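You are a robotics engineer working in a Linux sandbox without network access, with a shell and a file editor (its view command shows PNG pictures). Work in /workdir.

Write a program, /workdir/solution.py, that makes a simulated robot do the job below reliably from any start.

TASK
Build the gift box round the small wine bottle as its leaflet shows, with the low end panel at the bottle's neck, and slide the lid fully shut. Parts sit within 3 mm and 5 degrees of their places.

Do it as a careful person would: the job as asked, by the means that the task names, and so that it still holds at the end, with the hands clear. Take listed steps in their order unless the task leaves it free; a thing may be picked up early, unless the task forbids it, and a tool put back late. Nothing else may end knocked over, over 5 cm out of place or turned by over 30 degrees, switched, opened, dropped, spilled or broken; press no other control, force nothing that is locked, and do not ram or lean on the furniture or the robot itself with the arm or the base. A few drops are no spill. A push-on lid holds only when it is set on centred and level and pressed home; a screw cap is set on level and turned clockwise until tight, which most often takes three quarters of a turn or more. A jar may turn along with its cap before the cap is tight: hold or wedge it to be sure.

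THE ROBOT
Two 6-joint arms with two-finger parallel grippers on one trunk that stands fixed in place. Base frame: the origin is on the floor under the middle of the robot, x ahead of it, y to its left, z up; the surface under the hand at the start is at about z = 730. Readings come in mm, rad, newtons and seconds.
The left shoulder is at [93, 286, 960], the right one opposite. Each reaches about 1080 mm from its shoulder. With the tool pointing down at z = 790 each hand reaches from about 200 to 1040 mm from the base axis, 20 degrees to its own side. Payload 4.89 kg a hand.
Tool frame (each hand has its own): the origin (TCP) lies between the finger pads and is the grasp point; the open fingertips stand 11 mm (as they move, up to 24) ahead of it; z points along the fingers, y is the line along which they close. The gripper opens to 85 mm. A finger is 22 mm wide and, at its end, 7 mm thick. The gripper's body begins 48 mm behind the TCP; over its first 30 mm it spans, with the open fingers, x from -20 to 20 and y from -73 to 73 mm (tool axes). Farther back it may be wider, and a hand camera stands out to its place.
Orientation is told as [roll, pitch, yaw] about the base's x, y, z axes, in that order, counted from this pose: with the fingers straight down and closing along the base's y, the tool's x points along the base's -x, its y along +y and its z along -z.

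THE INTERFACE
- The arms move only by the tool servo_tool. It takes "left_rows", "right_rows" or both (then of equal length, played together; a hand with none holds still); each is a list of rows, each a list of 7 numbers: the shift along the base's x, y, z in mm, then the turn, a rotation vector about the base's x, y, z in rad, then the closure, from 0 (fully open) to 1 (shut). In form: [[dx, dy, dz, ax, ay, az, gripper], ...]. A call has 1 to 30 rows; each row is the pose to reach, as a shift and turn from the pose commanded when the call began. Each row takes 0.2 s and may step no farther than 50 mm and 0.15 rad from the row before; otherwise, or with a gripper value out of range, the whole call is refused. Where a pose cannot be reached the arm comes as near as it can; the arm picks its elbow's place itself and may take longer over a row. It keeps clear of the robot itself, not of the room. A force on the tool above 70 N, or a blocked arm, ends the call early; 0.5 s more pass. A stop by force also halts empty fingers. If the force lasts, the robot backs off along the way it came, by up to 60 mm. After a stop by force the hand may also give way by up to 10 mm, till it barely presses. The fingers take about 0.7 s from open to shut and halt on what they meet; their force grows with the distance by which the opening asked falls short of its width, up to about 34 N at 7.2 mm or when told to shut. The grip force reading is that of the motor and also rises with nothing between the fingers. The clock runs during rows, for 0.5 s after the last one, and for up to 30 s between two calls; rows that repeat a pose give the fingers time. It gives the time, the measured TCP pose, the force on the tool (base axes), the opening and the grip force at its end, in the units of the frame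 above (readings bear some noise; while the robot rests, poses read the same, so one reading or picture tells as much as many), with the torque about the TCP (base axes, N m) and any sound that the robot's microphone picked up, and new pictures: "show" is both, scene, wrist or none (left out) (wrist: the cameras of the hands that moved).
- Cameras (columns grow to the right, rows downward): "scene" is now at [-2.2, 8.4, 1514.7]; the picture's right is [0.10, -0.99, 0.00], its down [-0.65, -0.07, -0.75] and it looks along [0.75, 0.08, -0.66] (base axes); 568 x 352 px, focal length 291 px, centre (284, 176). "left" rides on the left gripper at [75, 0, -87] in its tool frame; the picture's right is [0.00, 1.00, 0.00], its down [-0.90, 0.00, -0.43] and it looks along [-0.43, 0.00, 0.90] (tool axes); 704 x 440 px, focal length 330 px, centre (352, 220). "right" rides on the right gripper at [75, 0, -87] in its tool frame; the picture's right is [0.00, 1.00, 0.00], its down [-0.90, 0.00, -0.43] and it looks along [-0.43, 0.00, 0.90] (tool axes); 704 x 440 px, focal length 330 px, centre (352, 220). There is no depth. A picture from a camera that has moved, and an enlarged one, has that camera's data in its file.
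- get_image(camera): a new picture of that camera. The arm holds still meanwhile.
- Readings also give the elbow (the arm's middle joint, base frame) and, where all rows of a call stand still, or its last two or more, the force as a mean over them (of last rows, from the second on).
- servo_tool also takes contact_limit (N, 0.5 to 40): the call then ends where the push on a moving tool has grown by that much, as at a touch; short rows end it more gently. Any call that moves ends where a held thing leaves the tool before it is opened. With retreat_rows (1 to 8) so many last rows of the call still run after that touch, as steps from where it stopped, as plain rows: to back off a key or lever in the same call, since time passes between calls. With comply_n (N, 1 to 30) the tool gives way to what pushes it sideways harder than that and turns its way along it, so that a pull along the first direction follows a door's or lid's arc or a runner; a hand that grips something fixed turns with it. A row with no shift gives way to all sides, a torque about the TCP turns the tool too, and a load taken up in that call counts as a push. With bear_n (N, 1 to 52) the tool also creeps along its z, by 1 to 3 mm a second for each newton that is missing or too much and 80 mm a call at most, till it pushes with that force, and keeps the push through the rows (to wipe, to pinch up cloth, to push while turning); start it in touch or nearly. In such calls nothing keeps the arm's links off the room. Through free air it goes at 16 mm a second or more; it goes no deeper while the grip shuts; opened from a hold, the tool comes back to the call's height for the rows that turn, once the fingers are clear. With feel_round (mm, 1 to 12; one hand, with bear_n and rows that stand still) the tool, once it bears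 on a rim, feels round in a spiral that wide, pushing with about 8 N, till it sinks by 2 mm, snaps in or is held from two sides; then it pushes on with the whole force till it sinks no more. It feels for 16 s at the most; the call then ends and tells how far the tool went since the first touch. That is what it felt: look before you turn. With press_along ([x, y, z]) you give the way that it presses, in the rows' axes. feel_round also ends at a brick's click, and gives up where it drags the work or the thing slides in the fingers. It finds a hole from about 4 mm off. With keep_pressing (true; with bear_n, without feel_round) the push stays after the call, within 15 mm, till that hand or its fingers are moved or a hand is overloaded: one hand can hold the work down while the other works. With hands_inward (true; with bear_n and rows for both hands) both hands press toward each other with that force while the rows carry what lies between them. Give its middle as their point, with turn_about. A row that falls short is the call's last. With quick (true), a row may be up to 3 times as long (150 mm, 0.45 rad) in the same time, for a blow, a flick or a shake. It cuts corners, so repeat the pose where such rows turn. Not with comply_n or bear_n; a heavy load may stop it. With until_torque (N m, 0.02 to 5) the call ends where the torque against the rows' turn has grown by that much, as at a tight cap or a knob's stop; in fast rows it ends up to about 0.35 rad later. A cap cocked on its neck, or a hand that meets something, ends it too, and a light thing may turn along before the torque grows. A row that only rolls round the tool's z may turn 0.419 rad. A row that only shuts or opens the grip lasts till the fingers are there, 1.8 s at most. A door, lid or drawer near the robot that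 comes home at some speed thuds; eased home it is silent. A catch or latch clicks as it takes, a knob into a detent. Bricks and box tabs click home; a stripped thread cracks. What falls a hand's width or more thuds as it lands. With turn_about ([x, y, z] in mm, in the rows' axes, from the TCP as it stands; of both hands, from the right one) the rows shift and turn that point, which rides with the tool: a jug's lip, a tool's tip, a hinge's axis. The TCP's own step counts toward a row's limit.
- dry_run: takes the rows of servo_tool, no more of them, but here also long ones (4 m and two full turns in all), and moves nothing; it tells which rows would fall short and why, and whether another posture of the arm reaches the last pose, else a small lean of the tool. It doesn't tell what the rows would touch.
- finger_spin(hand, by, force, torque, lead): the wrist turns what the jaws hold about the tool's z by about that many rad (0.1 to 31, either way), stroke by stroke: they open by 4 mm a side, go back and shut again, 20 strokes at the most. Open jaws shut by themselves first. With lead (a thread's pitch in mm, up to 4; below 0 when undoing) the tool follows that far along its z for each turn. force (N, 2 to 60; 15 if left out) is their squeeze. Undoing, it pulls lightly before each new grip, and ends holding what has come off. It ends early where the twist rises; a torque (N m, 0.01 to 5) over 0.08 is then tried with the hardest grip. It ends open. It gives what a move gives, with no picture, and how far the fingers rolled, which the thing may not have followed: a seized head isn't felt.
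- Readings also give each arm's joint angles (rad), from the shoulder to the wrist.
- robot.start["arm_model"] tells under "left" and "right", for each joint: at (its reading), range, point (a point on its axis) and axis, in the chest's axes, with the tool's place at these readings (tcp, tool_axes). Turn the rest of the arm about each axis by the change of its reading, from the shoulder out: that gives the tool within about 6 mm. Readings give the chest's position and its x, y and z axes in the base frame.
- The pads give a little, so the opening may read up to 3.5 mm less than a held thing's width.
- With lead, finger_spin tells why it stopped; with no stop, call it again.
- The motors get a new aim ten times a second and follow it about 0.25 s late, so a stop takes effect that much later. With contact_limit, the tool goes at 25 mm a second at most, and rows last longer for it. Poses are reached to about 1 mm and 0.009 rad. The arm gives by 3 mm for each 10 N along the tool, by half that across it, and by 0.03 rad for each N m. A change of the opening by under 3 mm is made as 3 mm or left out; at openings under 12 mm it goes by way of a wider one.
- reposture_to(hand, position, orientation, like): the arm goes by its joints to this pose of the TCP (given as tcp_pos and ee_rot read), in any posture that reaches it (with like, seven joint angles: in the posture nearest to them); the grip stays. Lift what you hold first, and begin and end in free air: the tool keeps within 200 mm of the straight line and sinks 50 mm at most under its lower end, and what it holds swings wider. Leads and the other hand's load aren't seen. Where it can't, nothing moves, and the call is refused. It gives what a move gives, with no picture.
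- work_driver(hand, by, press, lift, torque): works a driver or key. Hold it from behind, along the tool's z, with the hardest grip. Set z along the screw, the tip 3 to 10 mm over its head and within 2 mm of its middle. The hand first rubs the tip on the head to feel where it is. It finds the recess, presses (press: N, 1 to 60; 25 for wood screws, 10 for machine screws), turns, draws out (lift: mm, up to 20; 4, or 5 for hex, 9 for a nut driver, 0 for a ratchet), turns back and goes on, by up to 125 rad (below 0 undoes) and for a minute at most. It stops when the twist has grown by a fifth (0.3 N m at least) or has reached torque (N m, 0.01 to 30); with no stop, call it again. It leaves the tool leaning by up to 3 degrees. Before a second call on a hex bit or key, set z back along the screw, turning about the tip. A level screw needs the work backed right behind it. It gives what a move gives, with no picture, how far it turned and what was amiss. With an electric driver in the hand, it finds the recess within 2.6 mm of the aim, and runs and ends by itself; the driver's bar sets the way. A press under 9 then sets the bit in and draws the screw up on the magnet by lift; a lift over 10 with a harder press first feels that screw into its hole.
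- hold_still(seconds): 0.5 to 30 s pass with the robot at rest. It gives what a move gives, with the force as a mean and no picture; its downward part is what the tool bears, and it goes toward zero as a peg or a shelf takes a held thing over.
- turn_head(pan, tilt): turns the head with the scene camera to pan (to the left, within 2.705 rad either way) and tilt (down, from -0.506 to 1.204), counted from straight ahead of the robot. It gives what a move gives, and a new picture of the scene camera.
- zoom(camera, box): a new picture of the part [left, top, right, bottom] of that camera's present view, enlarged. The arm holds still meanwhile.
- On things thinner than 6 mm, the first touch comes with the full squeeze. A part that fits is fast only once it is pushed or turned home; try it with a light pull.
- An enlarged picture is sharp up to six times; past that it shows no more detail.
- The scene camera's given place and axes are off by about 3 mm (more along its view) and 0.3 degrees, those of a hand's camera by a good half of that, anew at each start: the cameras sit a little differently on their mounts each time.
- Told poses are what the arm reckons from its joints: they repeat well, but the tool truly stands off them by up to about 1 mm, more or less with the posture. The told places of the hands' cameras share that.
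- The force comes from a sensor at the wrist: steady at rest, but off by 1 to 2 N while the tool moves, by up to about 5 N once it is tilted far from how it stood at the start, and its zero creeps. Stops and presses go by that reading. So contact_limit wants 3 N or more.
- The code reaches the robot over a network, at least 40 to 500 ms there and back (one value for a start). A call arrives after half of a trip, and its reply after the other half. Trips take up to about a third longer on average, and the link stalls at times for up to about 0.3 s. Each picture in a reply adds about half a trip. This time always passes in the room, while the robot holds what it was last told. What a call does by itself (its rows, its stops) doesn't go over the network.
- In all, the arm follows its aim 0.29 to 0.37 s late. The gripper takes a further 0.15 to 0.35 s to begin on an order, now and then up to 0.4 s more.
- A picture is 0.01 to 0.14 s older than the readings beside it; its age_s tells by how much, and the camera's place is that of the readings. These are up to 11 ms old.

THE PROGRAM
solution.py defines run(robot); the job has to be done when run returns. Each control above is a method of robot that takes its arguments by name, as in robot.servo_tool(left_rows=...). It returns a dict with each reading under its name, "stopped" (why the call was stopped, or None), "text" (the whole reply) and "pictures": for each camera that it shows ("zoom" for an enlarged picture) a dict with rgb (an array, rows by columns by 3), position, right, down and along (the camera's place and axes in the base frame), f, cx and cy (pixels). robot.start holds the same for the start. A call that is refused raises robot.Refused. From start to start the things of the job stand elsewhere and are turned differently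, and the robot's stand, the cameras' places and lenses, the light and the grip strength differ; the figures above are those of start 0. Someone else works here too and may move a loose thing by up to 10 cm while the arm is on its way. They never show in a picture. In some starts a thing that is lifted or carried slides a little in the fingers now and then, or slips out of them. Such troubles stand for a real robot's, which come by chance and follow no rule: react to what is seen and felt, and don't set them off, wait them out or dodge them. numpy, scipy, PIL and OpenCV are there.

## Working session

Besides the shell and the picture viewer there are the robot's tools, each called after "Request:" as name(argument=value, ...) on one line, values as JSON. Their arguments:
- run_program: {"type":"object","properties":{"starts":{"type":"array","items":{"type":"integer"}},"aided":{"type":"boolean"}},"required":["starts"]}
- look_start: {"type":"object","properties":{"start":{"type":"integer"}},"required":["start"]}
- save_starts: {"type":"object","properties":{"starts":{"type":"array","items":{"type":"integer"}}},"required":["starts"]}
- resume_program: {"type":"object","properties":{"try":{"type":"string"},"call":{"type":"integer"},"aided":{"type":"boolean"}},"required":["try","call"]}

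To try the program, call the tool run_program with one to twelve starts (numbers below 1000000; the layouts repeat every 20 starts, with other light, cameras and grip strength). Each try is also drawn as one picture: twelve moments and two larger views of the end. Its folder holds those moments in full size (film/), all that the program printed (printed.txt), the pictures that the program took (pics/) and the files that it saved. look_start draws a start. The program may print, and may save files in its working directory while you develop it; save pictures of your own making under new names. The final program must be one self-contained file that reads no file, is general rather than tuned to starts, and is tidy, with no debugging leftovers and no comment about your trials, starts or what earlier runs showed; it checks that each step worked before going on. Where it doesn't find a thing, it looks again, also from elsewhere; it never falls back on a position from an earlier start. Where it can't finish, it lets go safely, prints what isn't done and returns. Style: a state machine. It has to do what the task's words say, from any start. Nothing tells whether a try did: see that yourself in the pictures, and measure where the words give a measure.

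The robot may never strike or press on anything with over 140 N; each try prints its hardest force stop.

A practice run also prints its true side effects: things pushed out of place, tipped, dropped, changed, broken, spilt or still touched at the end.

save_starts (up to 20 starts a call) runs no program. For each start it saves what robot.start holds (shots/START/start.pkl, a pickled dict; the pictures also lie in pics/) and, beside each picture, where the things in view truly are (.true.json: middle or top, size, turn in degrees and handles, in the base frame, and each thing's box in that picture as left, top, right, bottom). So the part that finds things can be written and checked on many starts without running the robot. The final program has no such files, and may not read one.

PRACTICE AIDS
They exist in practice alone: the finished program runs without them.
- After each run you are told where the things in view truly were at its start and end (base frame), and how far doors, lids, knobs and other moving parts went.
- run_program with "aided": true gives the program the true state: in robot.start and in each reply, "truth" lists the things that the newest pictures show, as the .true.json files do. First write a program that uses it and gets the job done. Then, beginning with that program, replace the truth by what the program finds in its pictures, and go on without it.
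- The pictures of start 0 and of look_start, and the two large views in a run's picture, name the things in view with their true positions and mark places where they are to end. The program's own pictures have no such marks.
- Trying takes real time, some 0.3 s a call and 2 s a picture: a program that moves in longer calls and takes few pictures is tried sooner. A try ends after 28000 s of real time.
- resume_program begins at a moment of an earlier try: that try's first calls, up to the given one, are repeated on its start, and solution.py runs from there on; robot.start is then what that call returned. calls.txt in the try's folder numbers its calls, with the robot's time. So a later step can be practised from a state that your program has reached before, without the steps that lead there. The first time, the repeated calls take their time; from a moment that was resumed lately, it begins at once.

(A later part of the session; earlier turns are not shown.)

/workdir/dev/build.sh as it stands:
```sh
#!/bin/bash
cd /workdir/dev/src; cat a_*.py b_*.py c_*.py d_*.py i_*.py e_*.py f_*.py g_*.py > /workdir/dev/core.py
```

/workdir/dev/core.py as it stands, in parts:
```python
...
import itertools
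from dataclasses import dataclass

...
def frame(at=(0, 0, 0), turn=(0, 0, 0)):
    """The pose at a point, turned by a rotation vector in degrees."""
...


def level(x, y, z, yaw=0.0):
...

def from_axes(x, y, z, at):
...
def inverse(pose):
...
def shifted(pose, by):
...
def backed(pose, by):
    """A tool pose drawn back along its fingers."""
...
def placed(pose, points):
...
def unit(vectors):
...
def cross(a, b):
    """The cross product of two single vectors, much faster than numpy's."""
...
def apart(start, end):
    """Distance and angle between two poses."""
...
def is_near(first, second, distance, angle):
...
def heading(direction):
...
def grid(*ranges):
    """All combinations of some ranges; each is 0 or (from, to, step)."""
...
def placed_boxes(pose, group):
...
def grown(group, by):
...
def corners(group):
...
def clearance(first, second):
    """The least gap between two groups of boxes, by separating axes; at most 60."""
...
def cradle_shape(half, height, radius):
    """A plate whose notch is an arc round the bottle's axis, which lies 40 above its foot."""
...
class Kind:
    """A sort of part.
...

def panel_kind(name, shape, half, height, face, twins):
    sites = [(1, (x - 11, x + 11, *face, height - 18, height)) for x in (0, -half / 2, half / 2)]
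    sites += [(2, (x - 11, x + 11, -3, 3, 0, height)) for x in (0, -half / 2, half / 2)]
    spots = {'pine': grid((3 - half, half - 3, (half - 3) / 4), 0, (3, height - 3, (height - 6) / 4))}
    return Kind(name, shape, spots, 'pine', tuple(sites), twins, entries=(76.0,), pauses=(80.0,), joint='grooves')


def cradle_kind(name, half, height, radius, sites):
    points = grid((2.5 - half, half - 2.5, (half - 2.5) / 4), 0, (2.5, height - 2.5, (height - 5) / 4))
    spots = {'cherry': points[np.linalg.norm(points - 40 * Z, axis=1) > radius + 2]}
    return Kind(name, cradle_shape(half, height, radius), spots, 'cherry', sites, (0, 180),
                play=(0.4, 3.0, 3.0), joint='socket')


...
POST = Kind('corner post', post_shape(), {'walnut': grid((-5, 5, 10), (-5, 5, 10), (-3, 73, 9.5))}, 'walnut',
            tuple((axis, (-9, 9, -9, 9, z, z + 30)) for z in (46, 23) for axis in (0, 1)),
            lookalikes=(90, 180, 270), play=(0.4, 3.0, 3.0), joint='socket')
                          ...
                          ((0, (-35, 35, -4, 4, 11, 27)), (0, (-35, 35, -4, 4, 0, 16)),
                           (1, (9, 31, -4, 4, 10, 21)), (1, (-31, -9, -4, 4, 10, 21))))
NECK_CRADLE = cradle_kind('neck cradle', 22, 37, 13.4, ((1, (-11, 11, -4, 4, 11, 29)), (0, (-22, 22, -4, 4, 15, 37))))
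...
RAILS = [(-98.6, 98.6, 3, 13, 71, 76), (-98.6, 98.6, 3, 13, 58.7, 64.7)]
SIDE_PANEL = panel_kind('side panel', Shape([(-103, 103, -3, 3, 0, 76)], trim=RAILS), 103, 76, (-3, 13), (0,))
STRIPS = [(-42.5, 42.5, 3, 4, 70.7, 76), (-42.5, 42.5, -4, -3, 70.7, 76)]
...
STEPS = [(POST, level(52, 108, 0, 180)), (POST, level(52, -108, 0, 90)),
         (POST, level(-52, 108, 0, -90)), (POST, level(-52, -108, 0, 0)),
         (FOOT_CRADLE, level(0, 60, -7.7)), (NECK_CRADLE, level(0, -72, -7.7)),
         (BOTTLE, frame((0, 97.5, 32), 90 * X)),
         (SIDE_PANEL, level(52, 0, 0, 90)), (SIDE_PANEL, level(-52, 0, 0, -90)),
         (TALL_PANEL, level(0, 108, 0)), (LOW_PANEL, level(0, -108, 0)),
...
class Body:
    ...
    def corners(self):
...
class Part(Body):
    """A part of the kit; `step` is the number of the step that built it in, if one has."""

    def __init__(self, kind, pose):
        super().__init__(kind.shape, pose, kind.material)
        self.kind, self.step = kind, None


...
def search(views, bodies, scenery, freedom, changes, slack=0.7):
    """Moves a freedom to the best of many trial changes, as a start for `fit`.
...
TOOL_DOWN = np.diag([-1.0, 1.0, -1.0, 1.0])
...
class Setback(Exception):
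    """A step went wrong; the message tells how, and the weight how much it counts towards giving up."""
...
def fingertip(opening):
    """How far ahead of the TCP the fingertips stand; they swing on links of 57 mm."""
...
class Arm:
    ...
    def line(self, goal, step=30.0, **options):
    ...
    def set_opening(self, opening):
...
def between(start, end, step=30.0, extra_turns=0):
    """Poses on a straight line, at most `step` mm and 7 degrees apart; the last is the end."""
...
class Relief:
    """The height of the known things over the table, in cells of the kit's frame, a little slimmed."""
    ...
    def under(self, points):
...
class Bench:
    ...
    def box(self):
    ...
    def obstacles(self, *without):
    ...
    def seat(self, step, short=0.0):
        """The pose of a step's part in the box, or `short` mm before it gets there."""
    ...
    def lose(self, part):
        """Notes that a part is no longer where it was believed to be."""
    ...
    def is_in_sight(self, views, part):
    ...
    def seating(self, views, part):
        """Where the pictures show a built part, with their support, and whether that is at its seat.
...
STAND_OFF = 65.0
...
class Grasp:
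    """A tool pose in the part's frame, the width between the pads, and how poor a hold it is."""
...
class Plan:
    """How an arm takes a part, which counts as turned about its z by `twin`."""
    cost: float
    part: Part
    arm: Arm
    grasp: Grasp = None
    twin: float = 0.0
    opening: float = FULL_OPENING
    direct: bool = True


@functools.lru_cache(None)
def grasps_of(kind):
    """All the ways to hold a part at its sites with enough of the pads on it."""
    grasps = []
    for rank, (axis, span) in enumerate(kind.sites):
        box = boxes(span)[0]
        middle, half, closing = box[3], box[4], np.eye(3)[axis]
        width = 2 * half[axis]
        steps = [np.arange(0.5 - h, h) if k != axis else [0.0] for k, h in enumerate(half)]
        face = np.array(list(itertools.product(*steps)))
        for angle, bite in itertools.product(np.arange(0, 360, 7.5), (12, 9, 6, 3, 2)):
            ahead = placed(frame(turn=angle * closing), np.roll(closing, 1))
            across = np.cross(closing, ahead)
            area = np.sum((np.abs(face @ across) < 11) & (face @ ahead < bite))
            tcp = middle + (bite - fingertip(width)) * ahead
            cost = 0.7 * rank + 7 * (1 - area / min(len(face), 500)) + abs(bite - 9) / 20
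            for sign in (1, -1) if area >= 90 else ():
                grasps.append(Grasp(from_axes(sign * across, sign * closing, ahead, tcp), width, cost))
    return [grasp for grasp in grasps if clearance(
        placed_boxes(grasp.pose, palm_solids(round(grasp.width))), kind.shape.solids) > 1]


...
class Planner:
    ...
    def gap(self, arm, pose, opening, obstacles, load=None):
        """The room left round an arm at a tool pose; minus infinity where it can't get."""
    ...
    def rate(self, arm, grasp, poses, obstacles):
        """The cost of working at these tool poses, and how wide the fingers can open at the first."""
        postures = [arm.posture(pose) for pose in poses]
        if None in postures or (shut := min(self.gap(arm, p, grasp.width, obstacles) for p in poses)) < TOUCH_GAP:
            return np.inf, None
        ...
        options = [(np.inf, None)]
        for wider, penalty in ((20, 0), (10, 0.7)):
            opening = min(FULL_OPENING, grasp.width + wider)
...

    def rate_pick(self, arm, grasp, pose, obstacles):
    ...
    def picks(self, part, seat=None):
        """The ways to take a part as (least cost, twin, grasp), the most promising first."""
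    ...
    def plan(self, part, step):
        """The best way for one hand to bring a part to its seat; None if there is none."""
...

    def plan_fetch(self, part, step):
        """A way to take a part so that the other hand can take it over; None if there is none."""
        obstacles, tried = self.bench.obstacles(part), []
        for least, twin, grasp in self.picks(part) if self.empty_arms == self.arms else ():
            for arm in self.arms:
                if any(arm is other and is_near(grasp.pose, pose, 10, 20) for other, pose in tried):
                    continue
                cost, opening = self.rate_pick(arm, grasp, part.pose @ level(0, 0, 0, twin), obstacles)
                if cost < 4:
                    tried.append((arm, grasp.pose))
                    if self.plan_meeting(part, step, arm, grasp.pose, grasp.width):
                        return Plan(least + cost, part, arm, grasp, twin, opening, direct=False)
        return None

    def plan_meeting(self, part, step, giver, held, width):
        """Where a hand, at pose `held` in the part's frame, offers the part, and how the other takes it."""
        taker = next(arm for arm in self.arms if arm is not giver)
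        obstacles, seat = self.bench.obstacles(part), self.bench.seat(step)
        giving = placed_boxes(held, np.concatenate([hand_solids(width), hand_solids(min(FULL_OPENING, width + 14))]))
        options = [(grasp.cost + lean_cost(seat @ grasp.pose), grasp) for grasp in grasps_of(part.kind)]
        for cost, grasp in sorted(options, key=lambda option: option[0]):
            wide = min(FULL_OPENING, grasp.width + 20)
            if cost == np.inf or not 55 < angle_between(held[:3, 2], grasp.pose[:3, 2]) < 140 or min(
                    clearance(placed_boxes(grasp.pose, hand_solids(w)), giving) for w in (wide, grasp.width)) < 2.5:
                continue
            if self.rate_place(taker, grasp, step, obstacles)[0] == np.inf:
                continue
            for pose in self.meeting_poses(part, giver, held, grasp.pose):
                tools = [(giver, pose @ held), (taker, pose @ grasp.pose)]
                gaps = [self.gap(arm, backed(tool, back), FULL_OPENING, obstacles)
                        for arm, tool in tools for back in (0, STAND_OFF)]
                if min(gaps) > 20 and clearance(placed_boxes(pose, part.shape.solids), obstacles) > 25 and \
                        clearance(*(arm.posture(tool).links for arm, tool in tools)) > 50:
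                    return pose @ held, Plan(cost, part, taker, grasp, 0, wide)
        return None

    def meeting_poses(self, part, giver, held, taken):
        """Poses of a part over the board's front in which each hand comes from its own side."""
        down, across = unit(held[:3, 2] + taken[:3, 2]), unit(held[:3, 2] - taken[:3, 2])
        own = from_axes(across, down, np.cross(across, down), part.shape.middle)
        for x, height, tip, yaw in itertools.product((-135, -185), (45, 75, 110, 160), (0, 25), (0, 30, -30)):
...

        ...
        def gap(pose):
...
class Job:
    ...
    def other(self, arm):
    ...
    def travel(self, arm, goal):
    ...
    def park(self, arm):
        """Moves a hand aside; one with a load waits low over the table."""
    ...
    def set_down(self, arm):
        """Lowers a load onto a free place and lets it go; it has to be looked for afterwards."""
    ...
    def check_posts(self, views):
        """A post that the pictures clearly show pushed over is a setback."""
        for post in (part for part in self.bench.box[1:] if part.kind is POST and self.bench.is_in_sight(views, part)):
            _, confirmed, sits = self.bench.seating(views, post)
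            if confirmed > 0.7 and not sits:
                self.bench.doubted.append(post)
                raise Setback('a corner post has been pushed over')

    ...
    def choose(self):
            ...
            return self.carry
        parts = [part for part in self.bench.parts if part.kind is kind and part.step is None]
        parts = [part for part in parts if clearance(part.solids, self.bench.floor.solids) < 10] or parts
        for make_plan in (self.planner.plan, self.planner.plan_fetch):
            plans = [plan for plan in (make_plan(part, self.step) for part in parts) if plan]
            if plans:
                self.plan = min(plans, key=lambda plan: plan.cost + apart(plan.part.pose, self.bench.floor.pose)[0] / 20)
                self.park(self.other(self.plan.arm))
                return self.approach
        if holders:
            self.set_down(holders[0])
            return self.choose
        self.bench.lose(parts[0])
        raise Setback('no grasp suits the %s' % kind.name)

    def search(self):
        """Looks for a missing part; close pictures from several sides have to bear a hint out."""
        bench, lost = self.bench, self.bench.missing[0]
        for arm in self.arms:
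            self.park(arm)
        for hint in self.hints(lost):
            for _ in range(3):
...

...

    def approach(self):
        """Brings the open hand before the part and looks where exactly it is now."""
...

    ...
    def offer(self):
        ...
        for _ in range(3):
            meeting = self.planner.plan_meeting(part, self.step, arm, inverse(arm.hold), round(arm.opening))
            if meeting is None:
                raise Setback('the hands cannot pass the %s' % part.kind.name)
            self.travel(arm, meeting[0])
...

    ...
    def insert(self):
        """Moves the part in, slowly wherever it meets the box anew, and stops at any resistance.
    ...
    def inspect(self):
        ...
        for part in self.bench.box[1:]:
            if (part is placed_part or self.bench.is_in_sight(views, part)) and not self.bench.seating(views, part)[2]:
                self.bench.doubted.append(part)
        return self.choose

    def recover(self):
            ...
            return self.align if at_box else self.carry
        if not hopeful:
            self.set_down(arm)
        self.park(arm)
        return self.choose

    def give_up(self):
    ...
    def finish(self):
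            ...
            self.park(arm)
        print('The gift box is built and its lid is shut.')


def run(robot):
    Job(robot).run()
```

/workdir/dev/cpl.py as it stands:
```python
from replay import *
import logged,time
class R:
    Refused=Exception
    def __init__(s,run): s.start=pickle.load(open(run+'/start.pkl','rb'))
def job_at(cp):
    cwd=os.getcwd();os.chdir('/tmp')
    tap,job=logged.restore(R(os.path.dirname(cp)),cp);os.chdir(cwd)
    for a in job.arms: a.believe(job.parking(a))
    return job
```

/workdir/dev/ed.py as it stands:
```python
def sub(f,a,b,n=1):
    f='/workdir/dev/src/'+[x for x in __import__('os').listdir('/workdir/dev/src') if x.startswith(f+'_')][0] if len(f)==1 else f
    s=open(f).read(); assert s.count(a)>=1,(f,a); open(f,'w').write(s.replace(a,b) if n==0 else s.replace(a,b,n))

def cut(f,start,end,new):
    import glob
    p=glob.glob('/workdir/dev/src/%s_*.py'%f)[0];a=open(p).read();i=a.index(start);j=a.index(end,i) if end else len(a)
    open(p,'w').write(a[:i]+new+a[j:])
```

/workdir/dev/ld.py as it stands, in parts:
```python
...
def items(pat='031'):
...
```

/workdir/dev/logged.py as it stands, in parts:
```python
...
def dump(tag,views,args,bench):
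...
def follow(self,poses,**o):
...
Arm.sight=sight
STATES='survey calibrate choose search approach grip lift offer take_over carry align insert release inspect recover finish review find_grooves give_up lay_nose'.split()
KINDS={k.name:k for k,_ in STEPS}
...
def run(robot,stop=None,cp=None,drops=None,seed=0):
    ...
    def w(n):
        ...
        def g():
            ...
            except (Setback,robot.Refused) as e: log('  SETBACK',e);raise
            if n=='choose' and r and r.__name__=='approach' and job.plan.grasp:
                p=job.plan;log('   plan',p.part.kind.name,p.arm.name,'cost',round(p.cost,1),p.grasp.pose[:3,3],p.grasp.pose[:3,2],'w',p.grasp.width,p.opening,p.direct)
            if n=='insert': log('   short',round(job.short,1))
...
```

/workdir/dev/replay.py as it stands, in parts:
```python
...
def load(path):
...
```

```bash
cd /workdir/dev; export OMP_NUM_THREADS=1; cat > t25.py <<'E'
"""synthetic flat resting poses: which have a plan"""
from dd import *
import cpl,time,sys
from multiprocessing import Pool
RUNS=sorted(glob.glob('/workdir/runs/028_*'))
def setup(k):
    rng=np.random.default_rng(k);run=RUNS[k%len(RUNS)]
    cps=sorted(glob.glob(run+'/cp*.pkl'),key=lambda f:int(f.split('/cp')[1][:-4]))
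    job=cpl.job_at(next(c for c in cps if not pickle.load(open(c,'rb'))['missing']));b=job.bench
    step=int(rng.choice([0,1,2,3,0,1,2,3,4,5,7,8,9,10]));kind=STEPS[step][0]
    for s in range(step+1):
        q=min((q for q in b.parts if q.kind is STEPS[s][0] and q.step is None),key=lambda q:apart(q.pose,b.floor.pose)[0])
        if s<step: q.step,q.pose=s,b.seat(s)
    b.parts.remove(q);rel=Relief(b);a,z=q.middle,placed(b.seat(step),kind.shape.middle)
    pts=np.concatenate([kind.shape.marks[:,0],kind.shape.corners])-kind.shape.middle;ob=b.obstacles()
    while 1:
        m=a+(z-a)*rng.uniform(0,1)+rng.normal(size=3)*45
        Q=QUARTER_TURNS[rng.integers(24)]
        if abs(Q[2,2])>.5 or (kind is not POST and abs(Q[2,0])>.5): continue
        R=level(0,0,0,rng.uniform(0,360))[:3,:3]@Q
        if kind is SIDE_PANEL and Q[2,1]<0: R=R@frame(turn=9.6*X)[:3,:3]
        f=m+pts@R.T;h=rel.under(f);m[2]+=(h-f[:,2]).max()
        if np.mean(h>h.max()-1)<.75 or h.max()>770 or placed(inverse(b.board.pose),m)[0]<-215: continue
        q.pose=from_axes(*R.T,m)@frame(-kind.shape.middle)
        if clearance(q.solids,ob)>-.3: break
    b.parts.append(q);job.step=step
    return job,q,step
def one(k):
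    job,p,step=setup(k);b=job.bench;t=time.time()
    pl=job.planner.plan(p,step) or job.planner.plan_fetch(p,step)
    ob=b.obstacles(p)
    anyg=pl or any(job.planner.rate_pick(arm,g,p.pose@level(0,0,0,tw),ob)[0]<np.inf for _,tw,g in job.planner.picks(p) for arm in job.arms)
    rel=inverse(b.board.pose)@p.pose
    return k,p.kind.name,('direct' if pl.direct else 'fetch') if pl else 'any' if anyg else 'none',pl and round(pl.cost,1),f"s{step} K{b.board.pose[0,3]:.0f} {placed(rel,p.shape.middle).round().astype(int)} z{rel[:3,2]} {time.time()-t:.0f}s"
if __name__=='__main__':
    import collections
    R=Pool(2).map(one,range(160),1);pickle.dump(R,open('/tmp/syn.pkl','wb'))
    print(sorted(collections.Counter((r[1],r[2]) for r in R).items()))
    for r in R:
        if r[2] in('any','none'): print(*r)
    print(sorted(r[3] for r in R if r[2]=='direct'))
E
time python t25.py
```

```text
[(('corner post', 'any'), 3), (('corner post', 'direct'), 34), (('corner post', 'fetch'), 40), (('corner post', 'none'), 12), (('foot cradle', 'any'), 3), (('foot cradle', 'fetch'), 2), (('foot cradle', 'none'), 1), (('low end panel', 'fetch'), 14), (('neck cradle', 'fetch'), 9), (('neck cradle', 'none'), 5), (('side panel', 'fetch'), 5), (('side panel', 'none'), 18), (('tall end panel', 'fetch'), 14)]
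4 side panel none None s7 K785 [ -1 305  19] z[-1. -0.  0.] 1s
8 side panel none None s7 K786 [ -3 274  19] z[-1.  -0.1  0. ] 1s
10 side panel none None s7 K784 [ -7 300  15] z[1.  0.  0.2] 2s
12 foot cradle any None s4 K835 [23 97  4] z[-0.9 -0.4 -0. ] 5s
14 corner post any None s2 K685 [ -78 -130   -5] z[-0.7  0.7  0. ] 8s
16 corner post none None s3 K785 [ -85 -356   -5] z[0.1 1.  0. ] 2s
17 side panel none None s7 K684 [ -2 298  19] z[ 1.  0. -0.] 2s
19 foot cradle any None s4 K886 [27 47  4] z[0.2 1.  0. ] 2s
22 side panel none None s7 K784 [ -9 286  15] z[-1.   0.1  0.2] 2s
28 neck cradle none None s5 K785 [ 11 -68   4] z[-0.8 -0.6 -0. ] 2s
31 corner post none None s3 K886 [ -98 -240   -5] z[-0.1 -1.  -0. ] 2s
34 corner post none None s0 K784 [ -37 -145   -5] z[-1.  -0.2 -0. ] 1s
38 corner post none None s3 K685 [ -95 -203   -5] z[-0.2  1.   0. ] 2s
43 corner post none None s3 K886 [ -61 -144   -5] z[ 0.9 -0.5 -0. ] 1s
46 corner post none None s3 K784 [-164 -308   -5] z[-0.1 -1.  -0. ] 2s
50 side panel none None s7 K685 [  0 276  19] z[-1.  0.  0.] 1s
53 side panel none None s7 K684 [-15 263  15] z[ 1.  -0.   0.2] 2s
58 corner post none None s3 K784 [ -53 -152   -5] z[-0.9 -0.4 -0. ] 2s
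67 side panel none None s7 K886 [ -2 277  15] z[1.  0.  0.2] 1s
75 neck cradle none None s5 K735 [-45  23   4] z[-0.9  0.4  0. ] 2s
77 corner post none None s0 K684 [  90 -109   -5] z[-0.6 -0.8 -0. ] 2s
78 side panel none None s7 K785 [ -5 284  19] z[-1.  0.  0.] 1s
82 side panel none None s7 K784 [  2 326  15] z[1.  0.1 0.2] 2s
83 side panel none None s7 K735 [ -4 300  19] z[-1.  -0.1  0. ] 1s
91 side panel none None s7 K886 [ -4 273  15] z[1.  0.  0.2] 1s
96 side panel none None s8 K835 [ -6 293  19] z[ 1. -0. -0.] 1s
100 side panel none None s7 K785 [ -5 277  19] z[-1.  -0.1  0. ] 1s
104 neck cradle none None s5 K786 [ 32 -39   4] z[-1.  -0.3  0. ] 2s
109 corner post none None s3 K737 [ -78 -206   -5] z[-0.2 -1.  -0. ] 2s
115 foot cradle any None s4 K886 [13 24  4] z[-0.2 -1.  -0. ] 6s
120 corner post any None s0 K835 [99 49 -5] z[ 0.5 -0.9 -0. ] 5s
130 side panel none None s7 K784 [114  68 -10] z[-1.   0.   0.2] 1s
132 side panel none None s8 K835 [ 29 290  15] z[1.  0.1 0.2] 1s
134 side panel none None s7 K685 [ -9 256  15] z[-1.   0.1  0.2] 2s
135 corner post none None s2 K735 [-85 -29  -5] z[-0.2 -1.  -0. ] 2s
137 corner post any None s2 K684 [ -47 -147   -5] z[-1.  -0.2 -0. ] 3s
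138 neck cradle none None s5 K785 [-105   89  -10] z[ 0.2 -1.  -0. ] 3s
140 foot cradle none None s4 K786 [-135  138  -10] z[ 1.  0. -0.] 4s
144 corner post none None s0 K835 [ 79 152  -5] z[-1.  -0.1 -0. ] 1s
151 side panel none None s7 K886 [ -7 260  15] z[-1.  -0.1  0.2] 1s
152 neck cradle none None s5 K786 [-107  -74  -10] z[0.4 0.9 0. ] 3s
155 corner post none None s1 K735 [ -90 -277   -5] z[0.2 1.  0. ] 2s
[np.float64(11.5), np.float64(11.5), np.float64(11.6), np.float64(11.7), np.float64(11.7), np.float64(11.9), np.float64(12.2), np.float64(12.2), np.float64(12.2), np.float64(12.2), np.float64(12.2), np.float64(12.2), np.float64(12.3), np.float64(12.4), np.float64(12.6), np.float64(12.6), np.float64(12.7), np.float64(12.7), np.float64(12.8), np.float64(12.8), np.float64(12.8), np.float64(12.9), np.float64(13.0), np.float64(13.0), np.float64(13.3), np.float64(13.5), np.float64(13.6), np.float64(13.6), np.float64(13.6), np.float64(13.7), np.float64(14.2), np.float64(14.3), np.float64(14.9), np.float64(18.9)]
real	2m31.275s
user	4m45.656s
sys	0m0.930s
```

```bash
cd /workdir/dev; export OMP_NUM_THREADS=1; cat > /tmp/e.py <<'E'
import sys; sys.path.insert(0,'/workdir/dev')
from ed import *
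cut('b','def panel_kind(','def cradle_kind','''def panel_kind(name, shape, half, height, face, twins, more_sites=()):
    sites = [(1, (x - 11, x + 11, *face, height - 18, height)) for x in (0, -half / 2, half / 2)]
    sites += [(2, (x - 11, x + 11, -3, 3, 0, height)) for x in (0, -half / 2, half / 2, 11 - half, half - 11)]
    spots = {'pine': grid((3 - half, half - 3, (half - 3) / 4), 0, (3, height - 3, (height - 6) / 4))}
    return Kind(name, shape, spots, 'pine', (*sites, *more_sites), twins, entries=(76.0,), pauses=(80.0,), joint='grooves')


''')
sub('b','''    return Kind(name, cradle_shape(half, height, radius), spots, 'cherry', sites, (0, 180),
''','''    horns = [(2, (s * (half - 14), s * half, -4, 4, 0, height)) for s in (-1, 1)]
    return Kind(name, cradle_shape(half, height, radius), spots, 'cherry', (*sites, *horns), (0, 180),
''')
sub('b',"for z in (46, 23) for axis","for z in (46, 23, 0) for axis")
sub('b',"(1, (9, 31, -4, 4, 10, 21)), (1, (-31, -9, -4, 4, 10, 21))))","(1, (9, 31, -4, 4, 10, 21)), (1, (-31, -9, -4, 4, 10, 21)), (2, (-11, 11, -4, 4, 0, 16))))")
sub('b',"trim=RAILS), 103, 76, (-3, 13), (0,))","trim=RAILS), 103, 76, (-3, 13), (0,),\n                        [(2, (x - 11, x + 11, 4, 13, 58.7, 76)) for x in (-50, 50)])")
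sub('f','''        for angle, bite in itertools.product(np.arange(0, 360, 7.5), (12, 9, 6, 3, 2)):
''','''        shallow = itertools.product(range(0, 360, 90), (0, -3, -5.8))
        for angle, bite in (*itertools.product(np.arange(0, 360, 7.5), (12, 9, 6, 3, 2)), *shallow):
''')
sub('f',"if area >= 90 else ()","if area >= 60 else ()")
sub('f',"((20, 0), (10, 0.7))","((20, 0), (10, 0.7), (6, 1.5))")
sub('f',"                if cost < 4:\n","                if cost < 7:\n")
E
python /tmp/e.py; bash build.sh; python -c "
from core import *
print([(k.name,len(grasps_of(k))) for k in dict.fromkeys(k for k,_ in STEPS)])"; time python t25.py
```

```text
[('corner post', 2608), ('foot cradle', 3112), ('neck cradle', 1892), ('bottle', 556), ('side panel', 2480), ('tall end panel', 2814), ('low end panel', 3024), ('lid', 288)]
[(('corner post', 'any'), 2), (('corner post', 'direct'), 35), (('corner post', 'fetch'), 49), (('corner post', 'none'), 3), (('foot cradle', 'any'), 1), (('foot cradle', 'fetch'), 5), (('low end panel', 'fetch'), 14), (('neck cradle', 'any'), 5), (('neck cradle', 'fetch'), 9), (('side panel', 'any'), 1), (('side panel', 'fetch'), 9), (('side panel', 'none'), 13), (('tall end panel', 'fetch'), 14)]
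4 side panel none None s7 K785 [ -1 305  19] z[-1. -0.  0.] 4s
8 side panel none None s7 K786 [ -3 274  19] z[-1.  -0.1  0. ] 4s
10 side panel none None s7 K784 [ -7 300  15] z[1.  0.  0.2] 5s
12 foot cradle any None s4 K835 [23 97  4] z[-0.9 -0.4 -0. ] 6s
16 corner post none None s3 K785 [ -85 -356   -5] z[0.1 1.  0. ] 3s
17 side panel none None s7 K684 [ -2 298  19] z[ 1.  0. -0.] 4s
22 side panel none None s7 K784 [ -9 286  15] z[-1.   0.1  0.2] 4s
28 neck cradle any None s5 K785 [ 11 -68   4] z[-0.8 -0.6 -0. ] 9s
50 side panel none None s7 K685 [  0 276  19] z[-1.  0.  0.] 4s
67 side panel none None s7 K886 [ -2 277  15] z[1.  0.  0.2] 3s
75 neck cradle any None s5 K735 [-45  23   4] z[-0.9  0.4  0. ] 9s
78 side panel none None s7 K785 [ -5 284  19] z[-1.  0.  0.] 4s
82 side panel none None s7 K784 [  2 326  15] z[1.  0.1 0.2] 4s
83 side panel none None s7 K735 [ -4 300  19] z[-1.  -0.1  0. ] 4s
91 side panel none None s7 K886 [ -4 273  15] z[1.  0.  0.2] 3s
100 side panel none None s7 K785 [ -5 277  19] z[-1.  -0.1  0. ] 3s
104 neck cradle any None s5 K786 [ 32 -39   4] z[-1.  -0.3  0. ] 8s
109 corner post none None s3 K737 [ -78 -206   -5] z[-0.2 -1.  -0. ] 3s
120 corner post any None s0 K835 [99 49 -5] z[ 0.5 -0.9 -0. ] 7s
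130 side panel none None s7 K784 [114  68 -10] z[-1.   0.   0.2] 2s
138 neck cradle any None s5 K785 [-105   89  -10] z[ 0.2 -1.  -0. ] 9s
144 corner post any None s0 K835 [ 79 152  -5] z[-1.  -0.1 -0. ] 2s
151 side panel any None s7 K886 [ -7 260  15] z[-1.  -0.1  0.2] 3s
152 neck cradle any None s5 K786 [-107  -74  -10] z[0.4 0.9 0. ] 7s
155 corner post none None s1 K735 [ -90 -277   -5] z[0.2 1.  0. ] 3s
[np.float64(11.5), np.float64(11.5), np.float64(11.6), np.float64(11.7), np.float64(11.7), np.float64(11.9), np.float64(12.2), np.float64(12.2), np.float64(12.2), np.float64(12.2), np.float64(12.2), np.float64(12.2), np.float64(12.3), np.float64(12.4), np.float64(12.6), np.float64(12.6), np.float64(12.7), np.float64(12.7), np.float64(12.8), np.float64(12.8), np.float64(12.8), np.float64(12.9), np.float64(13.0), np.float64(13.0), np.float64(13.3), np.float64(13.5), np.float64(13.6), np.float64(13.6), np.float64(13.6), np.float64(13.7), np.float64(14.1), np.float64(14.2), np.float64(14.9), np.float64(15.9), np.float64(18.9)]
real	2m44.268s
user	5m11.724s
sys	0m0.674s
```

```bash
cd /workdir/dev; export OMP_NUM_THREADS=1; cat > /tmp/e.py <<'E'
import sys; sys.path.insert(0,'/workdir/dev')
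from ed import *
sub('f','''    """How an arm takes a part, which counts as turned about its z by `twin`."""''','''    """How an arm takes a part, which counts as turned about its z by `twin`, or how far it shoves it."""''')
sub('f','''    direct: bool = True
''','''    direct: bool = True
    shove: np.ndarray = None
''')
cut('f','    def plan_fetch(','    def plan_meeting','''    def plan_fetch(self, part, step):
        """A way to take a part, if possible so that the other hand can take it over; None if there is none."""
        obstacles, tried = self.bench.obstacles(part), []
        for least, twin, grasp in self.picks(part) if self.empty_arms == self.arms else ():
            for arm in self.arms:
                if any(arm is plan.arm and is_near(grasp.pose, plan.grasp.pose, 10, 20) for plan in tried):
                    continue
                cost, opening = self.rate_pick(arm, grasp, part.pose @ level(0, 0, 0, twin), obstacles)
                if cost < 7:
                    tried.append(Plan(least + cost + 20, part, arm, grasp, twin, opening, direct=False))
                    if self.plan_meeting(part, step, arm, grasp.pose, grasp.width):
                        return replace(tried[-1], cost=least + cost)
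        return min(tried, key=lambda plan: plan.cost, default=None)

    def plan_shove(self, part, step):
        """A way to shove a part with shut fingers, if possible to where it can be taken; None if there is none."""
        obstacles, slim = self.bench.obstacles(part), grown(part.solids, -2.0)
        axes = [unit(axis * (1, 1, 0)) for axis in (*part.pose[:3, :3].T, X, Y) if abs(axis[2]) < 0.7]
        steep = [(twin, grasp) for _, twin, grasp in self.picks(part) if (part.pose @ grasp.pose)[2, 2] < -0.97]
        plan = None
        for distance, axis, sign in itertools.product((25, 50, 80, 120, 160), axes, (1, -1)):
            shove = sign * distance * axis
            moved = shifted(part.pose, shove)
            swept = np.concatenate([placed_boxes(frame(share * shove), slim) for share in np.linspace(0.2, 1, 9)])
            if placed(inverse(self.bench.board.pose), part.middle + shove)[0] < -200 or clearance(swept, obstacles) < 0:
                continue
            for arm, tool in itertools.islice(self.shoving_poses(part, shove, obstacles), 1):
                plan = Plan(distance + 200, part, arm, Grasp(inverse(part.pose) @ tool, 0.0, 0.0), opening=0.0, shove=shove)
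                if any(self.rate_pick(taker, grasp, moved @ level(0, 0, 0, twin), obstacles)[0] < 2
                       for twin, grasp in steep for taker in self.empty_arms):
                    return replace(plan, cost=distance)
        return plan

    def shoving_poses(self, part, shove, obstacles):
        """Arms and tool poses with the shut fingertips just behind a part, the lowest first."""
        way, points = unit(shove), np.concatenate([placed(part.pose, part.shape.marks[:, 0]), part.corners])
        behind = (part.middle - points) @ way
        rear = points[behind > behind.max() - 6]
        spot = (rear.min(0) + rear.max(0)) / 2 - 17 * way
        for z in np.arange(part.corners[:, 2].min() + 1.5, rear[:, 2].max() - 2):
            for lean, yaw, arm in itertools.product((0, 20), (90, -90, 0, 180), self.empty_arms):
                turn = frame(turn=lean * cross(unit((spot - arm.base) * (1, 1, 0)), Z)) @ level(0, 0, 0, heading(way) + yaw)
                tool = backed(shifted(turn @ TOOL_DOWN, (*spot[:2], z + lean / 5)), fingertip(0))
                poses = [tool, shifted(tool, STAND_OFF * Z)] + [shifted(tool, share * shove) for share in (0.3, 0.6, 1.1)]
                if all(self.gap(arm, pose, 0, obstacles) > 1.3 for pose in poses) and self.gap(arm, tool, 0, part.solids) > 2:
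                    yield arm, tool

''')
sub('a',"from dataclasses import dataclass","from dataclasses import dataclass, replace")
sub('b','''    """A part of the kit; `step` is the number of the step that built it in, if one has."""''','''    """A part of the kit.

    `step` is the number of the step that built it in, if one has; a part is `askew` if it
    doesn't sit well there and no hand can get at it.
    """''')
sub('b',"self.kind, self.step = kind, None","self.kind, self.step, self.askew = kind, None, False")
cut('g',"        parts = [part for part in self.bench.parts if part.kind is kind and part.step is None]","    def search(self)",'''        parts = [part for part in self.bench.parts if part.kind is kind and part.step is None]
        parts = [part for part in parts if clearance(part.solids, self.bench.floor.solids) < 10] or parts
        parts.sort(key=lambda part: apart(part.pose, self.bench.seat(self.step))[0])
        in_place = is_near(parts[0].pose, self.bench.seat(self.step), 6, 6)
        for make_plan in (self.planner.plan, self.planner.plan_fetch, self.planner.plan_shove)[:1 if in_place else 3]:
            plans = [plan for plan in (make_plan(part, self.step) for part in parts) if plan]
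            if plans:
                self.plan = min(plans, key=lambda plan: plan.cost + apart(plan.part.pose, self.bench.floor.pose)[0] / 20)
                self.park(self.other(self.plan.arm))
                return self.approach if self.plan.shove is None else self.shove
            if holders:
                self.set_down(holders[0])
                return self.choose
        if in_place:
            parts[0].step, parts[0].askew = self.step, True
            return self.choose
        self.bench.lose(parts[0])
        raise Setback('no hand can get at the %s' % kind.name, 4)

''')
sub('g','''    def approach(self):''','''    def shove(self):
        """Pushes a part out of a tight spot with shut fingers; it has to be looked for afterwards."""
        arm, part = self.plan.arm, self.plan.part
        tool = part.pose @ self.plan.grasp.pose
        arm.set_opening(0)
        self.travel(arm, shifted(tool, STAND_OFF * Z))
        if not arm.line(tool, 4.0, contact_limit=5):
            arm.line(shifted(tool, self.plan.shove + 8 * unit(self.plan.shove)), 5.0, contact_limit=8)
        part.pose = shifted(part.pose, (arm.pose - tool)[:3, 3] * (1, 1, 0))
        clear = shifted(arm.aim, -4 * unit(self.plan.shove))
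        arm.follow([clear] + between(clear, shifted(clear, STAND_OFF * Z), 10.0))
        self.bench.lose(part)
        raise Setback('the %s lay in a tight spot' % part.kind.name, 2)

    def approach(self):''')
sub('g','''            if (part is placed_part or self.bench.is_in_sight(views, part)) and not self.bench.seating(views, part)[2]:
                self.bench.doubted.append(part)
''','''            judged = part is placed_part or not part.askew and self.bench.is_in_sight(views, part)
            if judged and not self.bench.seating(views, part)[2]:
                self.bench.doubted.append(part)
''')
sub('g','''        for post in (part for part in self.bench.box[1:] if part.kind is POST and self.bench.is_in_sight(views, part)):
            _, confirmed, sits = self.bench.seating(views, post)
            if confirmed > 0.7 and not sits:
''','''        for post in (part for part in self.bench.box[1:] if part.kind is POST and not part.askew):
            _, confirmed, sits = self.bench.seating(views, post)
            if self.bench.is_in_sight(views, post) and confirmed > 0.7 and not sits:
''')
sub('g','''        if not hopeful:
            self.set_down(arm)
''','''        if not hopeful:
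            if self.fumbles <= 3 and self.planner.meeting_for(arm, self.step):
                return self.offer
            self.set_down(arm)
''')
sub('g',"self.planner.plan_meeting(part, self.step, arm, inverse(arm.hold), round(arm.opening))","self.planner.meeting_for(arm, self.step)")
sub('f','''    def meeting_poses(''','''    def meeting_for(self, giver, step):
        """The meeting for what a hand now holds, if the other one is free."""
        return self.empty_arms and self.plan_meeting(giver.load, step, giver, inverse(giver.hold), round(giver.opening))

    def meeting_poses(''')
sub('g',"            if meeting is None:\n","            if not meeting:\n")
sub('g','''        print('The gift box is built and its lid is shut.')
''','''        print('The gift box is built and its lid is shut.')
        for part in self.bench.parts:
            if part.askew:
                print('Not done: a %s seems a little out of place, and no hand can get at it.' % part.kind.name)
''')
sub('/workdir/dev/logged.py',"give_up lay_nose'","give_up lay_nose shove'")
sub('/workdir/dev/logged.py',"r.__name__=='approach' and","r.__name__ in('approach','shove') and")
sub('/workdir/dev/logged.py',"p.opening,p.direct)","p.opening,p.direct,p.shove if p.shove is not None else '')")
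E
python /tmp/e.py; bash build.sh
cat > t26.py <<'E'
import t25,t20,time,sys
from dd import *
from multiprocessing import Pool
def one(a):
    job,p,step=(t25.setup(a) if a>=0 else t20.setup(-a));t=time.time();P=job.planner
    pl=P.plan(p,step) or P.plan_fetch(p,step) or P.plan_shove(p,step)
    return a,p.kind.name,pl and (round(pl.cost),pl.direct,pl.shove,pl.arm.name),round(time.time()-t)
if __name__=='__main__':
    for r in Pool(2).imap(one,[r[0] for r in pickle.load(open('/tmp/syn.pkl','rb')) if r[2]=='none']+[12,28,-8,-16,-23]): print(*r,flush=True)
E
time python t26.py
```

```text
4 side panel (50, True, array([  0.5, -50. ,   0. ]), 'left') 5
8 side panel (25, True, array([  2.4, -24.9,   0. ]), 'left') 3
10 side panel (50, True, array([  0.3, -50. ,   0. ]), 'left') 5
16 corner post (50, True, array([ -4.5, -49.8,  -0. ]), 'right') 3
17 side panel (50, True, array([-0.7, 50. ,  0. ]), 'left') 4
22 side panel (25, True, array([ -2. , -24.9,  -0. ]), 'left') 3
50 side panel (25, True, array([ -0.4, -25. ,   0. ]), 'left') 3
67 side panel (25, True, array([  1.2, -25. ,   0. ]), 'left') 2
78 side panel (25, True, array([ -0.4, -25. ,   0. ]), 'left') 3
82 side panel (25, True, array([-1.4, 25. , -0. ]), 'left') 3
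83 side panel (50, True, array([  4.3, -49.8,   0. ]), 'left') 5
91 side panel (25, True, array([  1.1, -25. ,   0. ]), 'left') 2
100 side panel (25, True, array([  3.5, -24.8,   0. ]), 'left') 2
109 corner post (50, True, array([ 0., 50.,  0.]), 'left') 5
130 side panel (360, True, array([  -0., -160.,   -0.]), 'left') 5
155 corner post (120, True, array([  -0., -120.,   -0.]), 'right') 4
12 foot cradle (23, False, None, 'left') 7
28 neck cradle (25, False, None, 'right') 10
-8 corner post (8, False, None, 'left') 1
-16 side panel (250, True, array([ 5. , 49.7, -0. ]), 'left') 1
-23 low end panel (360, True, array([  -0., -160.,   -0.]), 'left') 5
real	0m42.060s
user	1m18.789s
sys	0m0.385s
```

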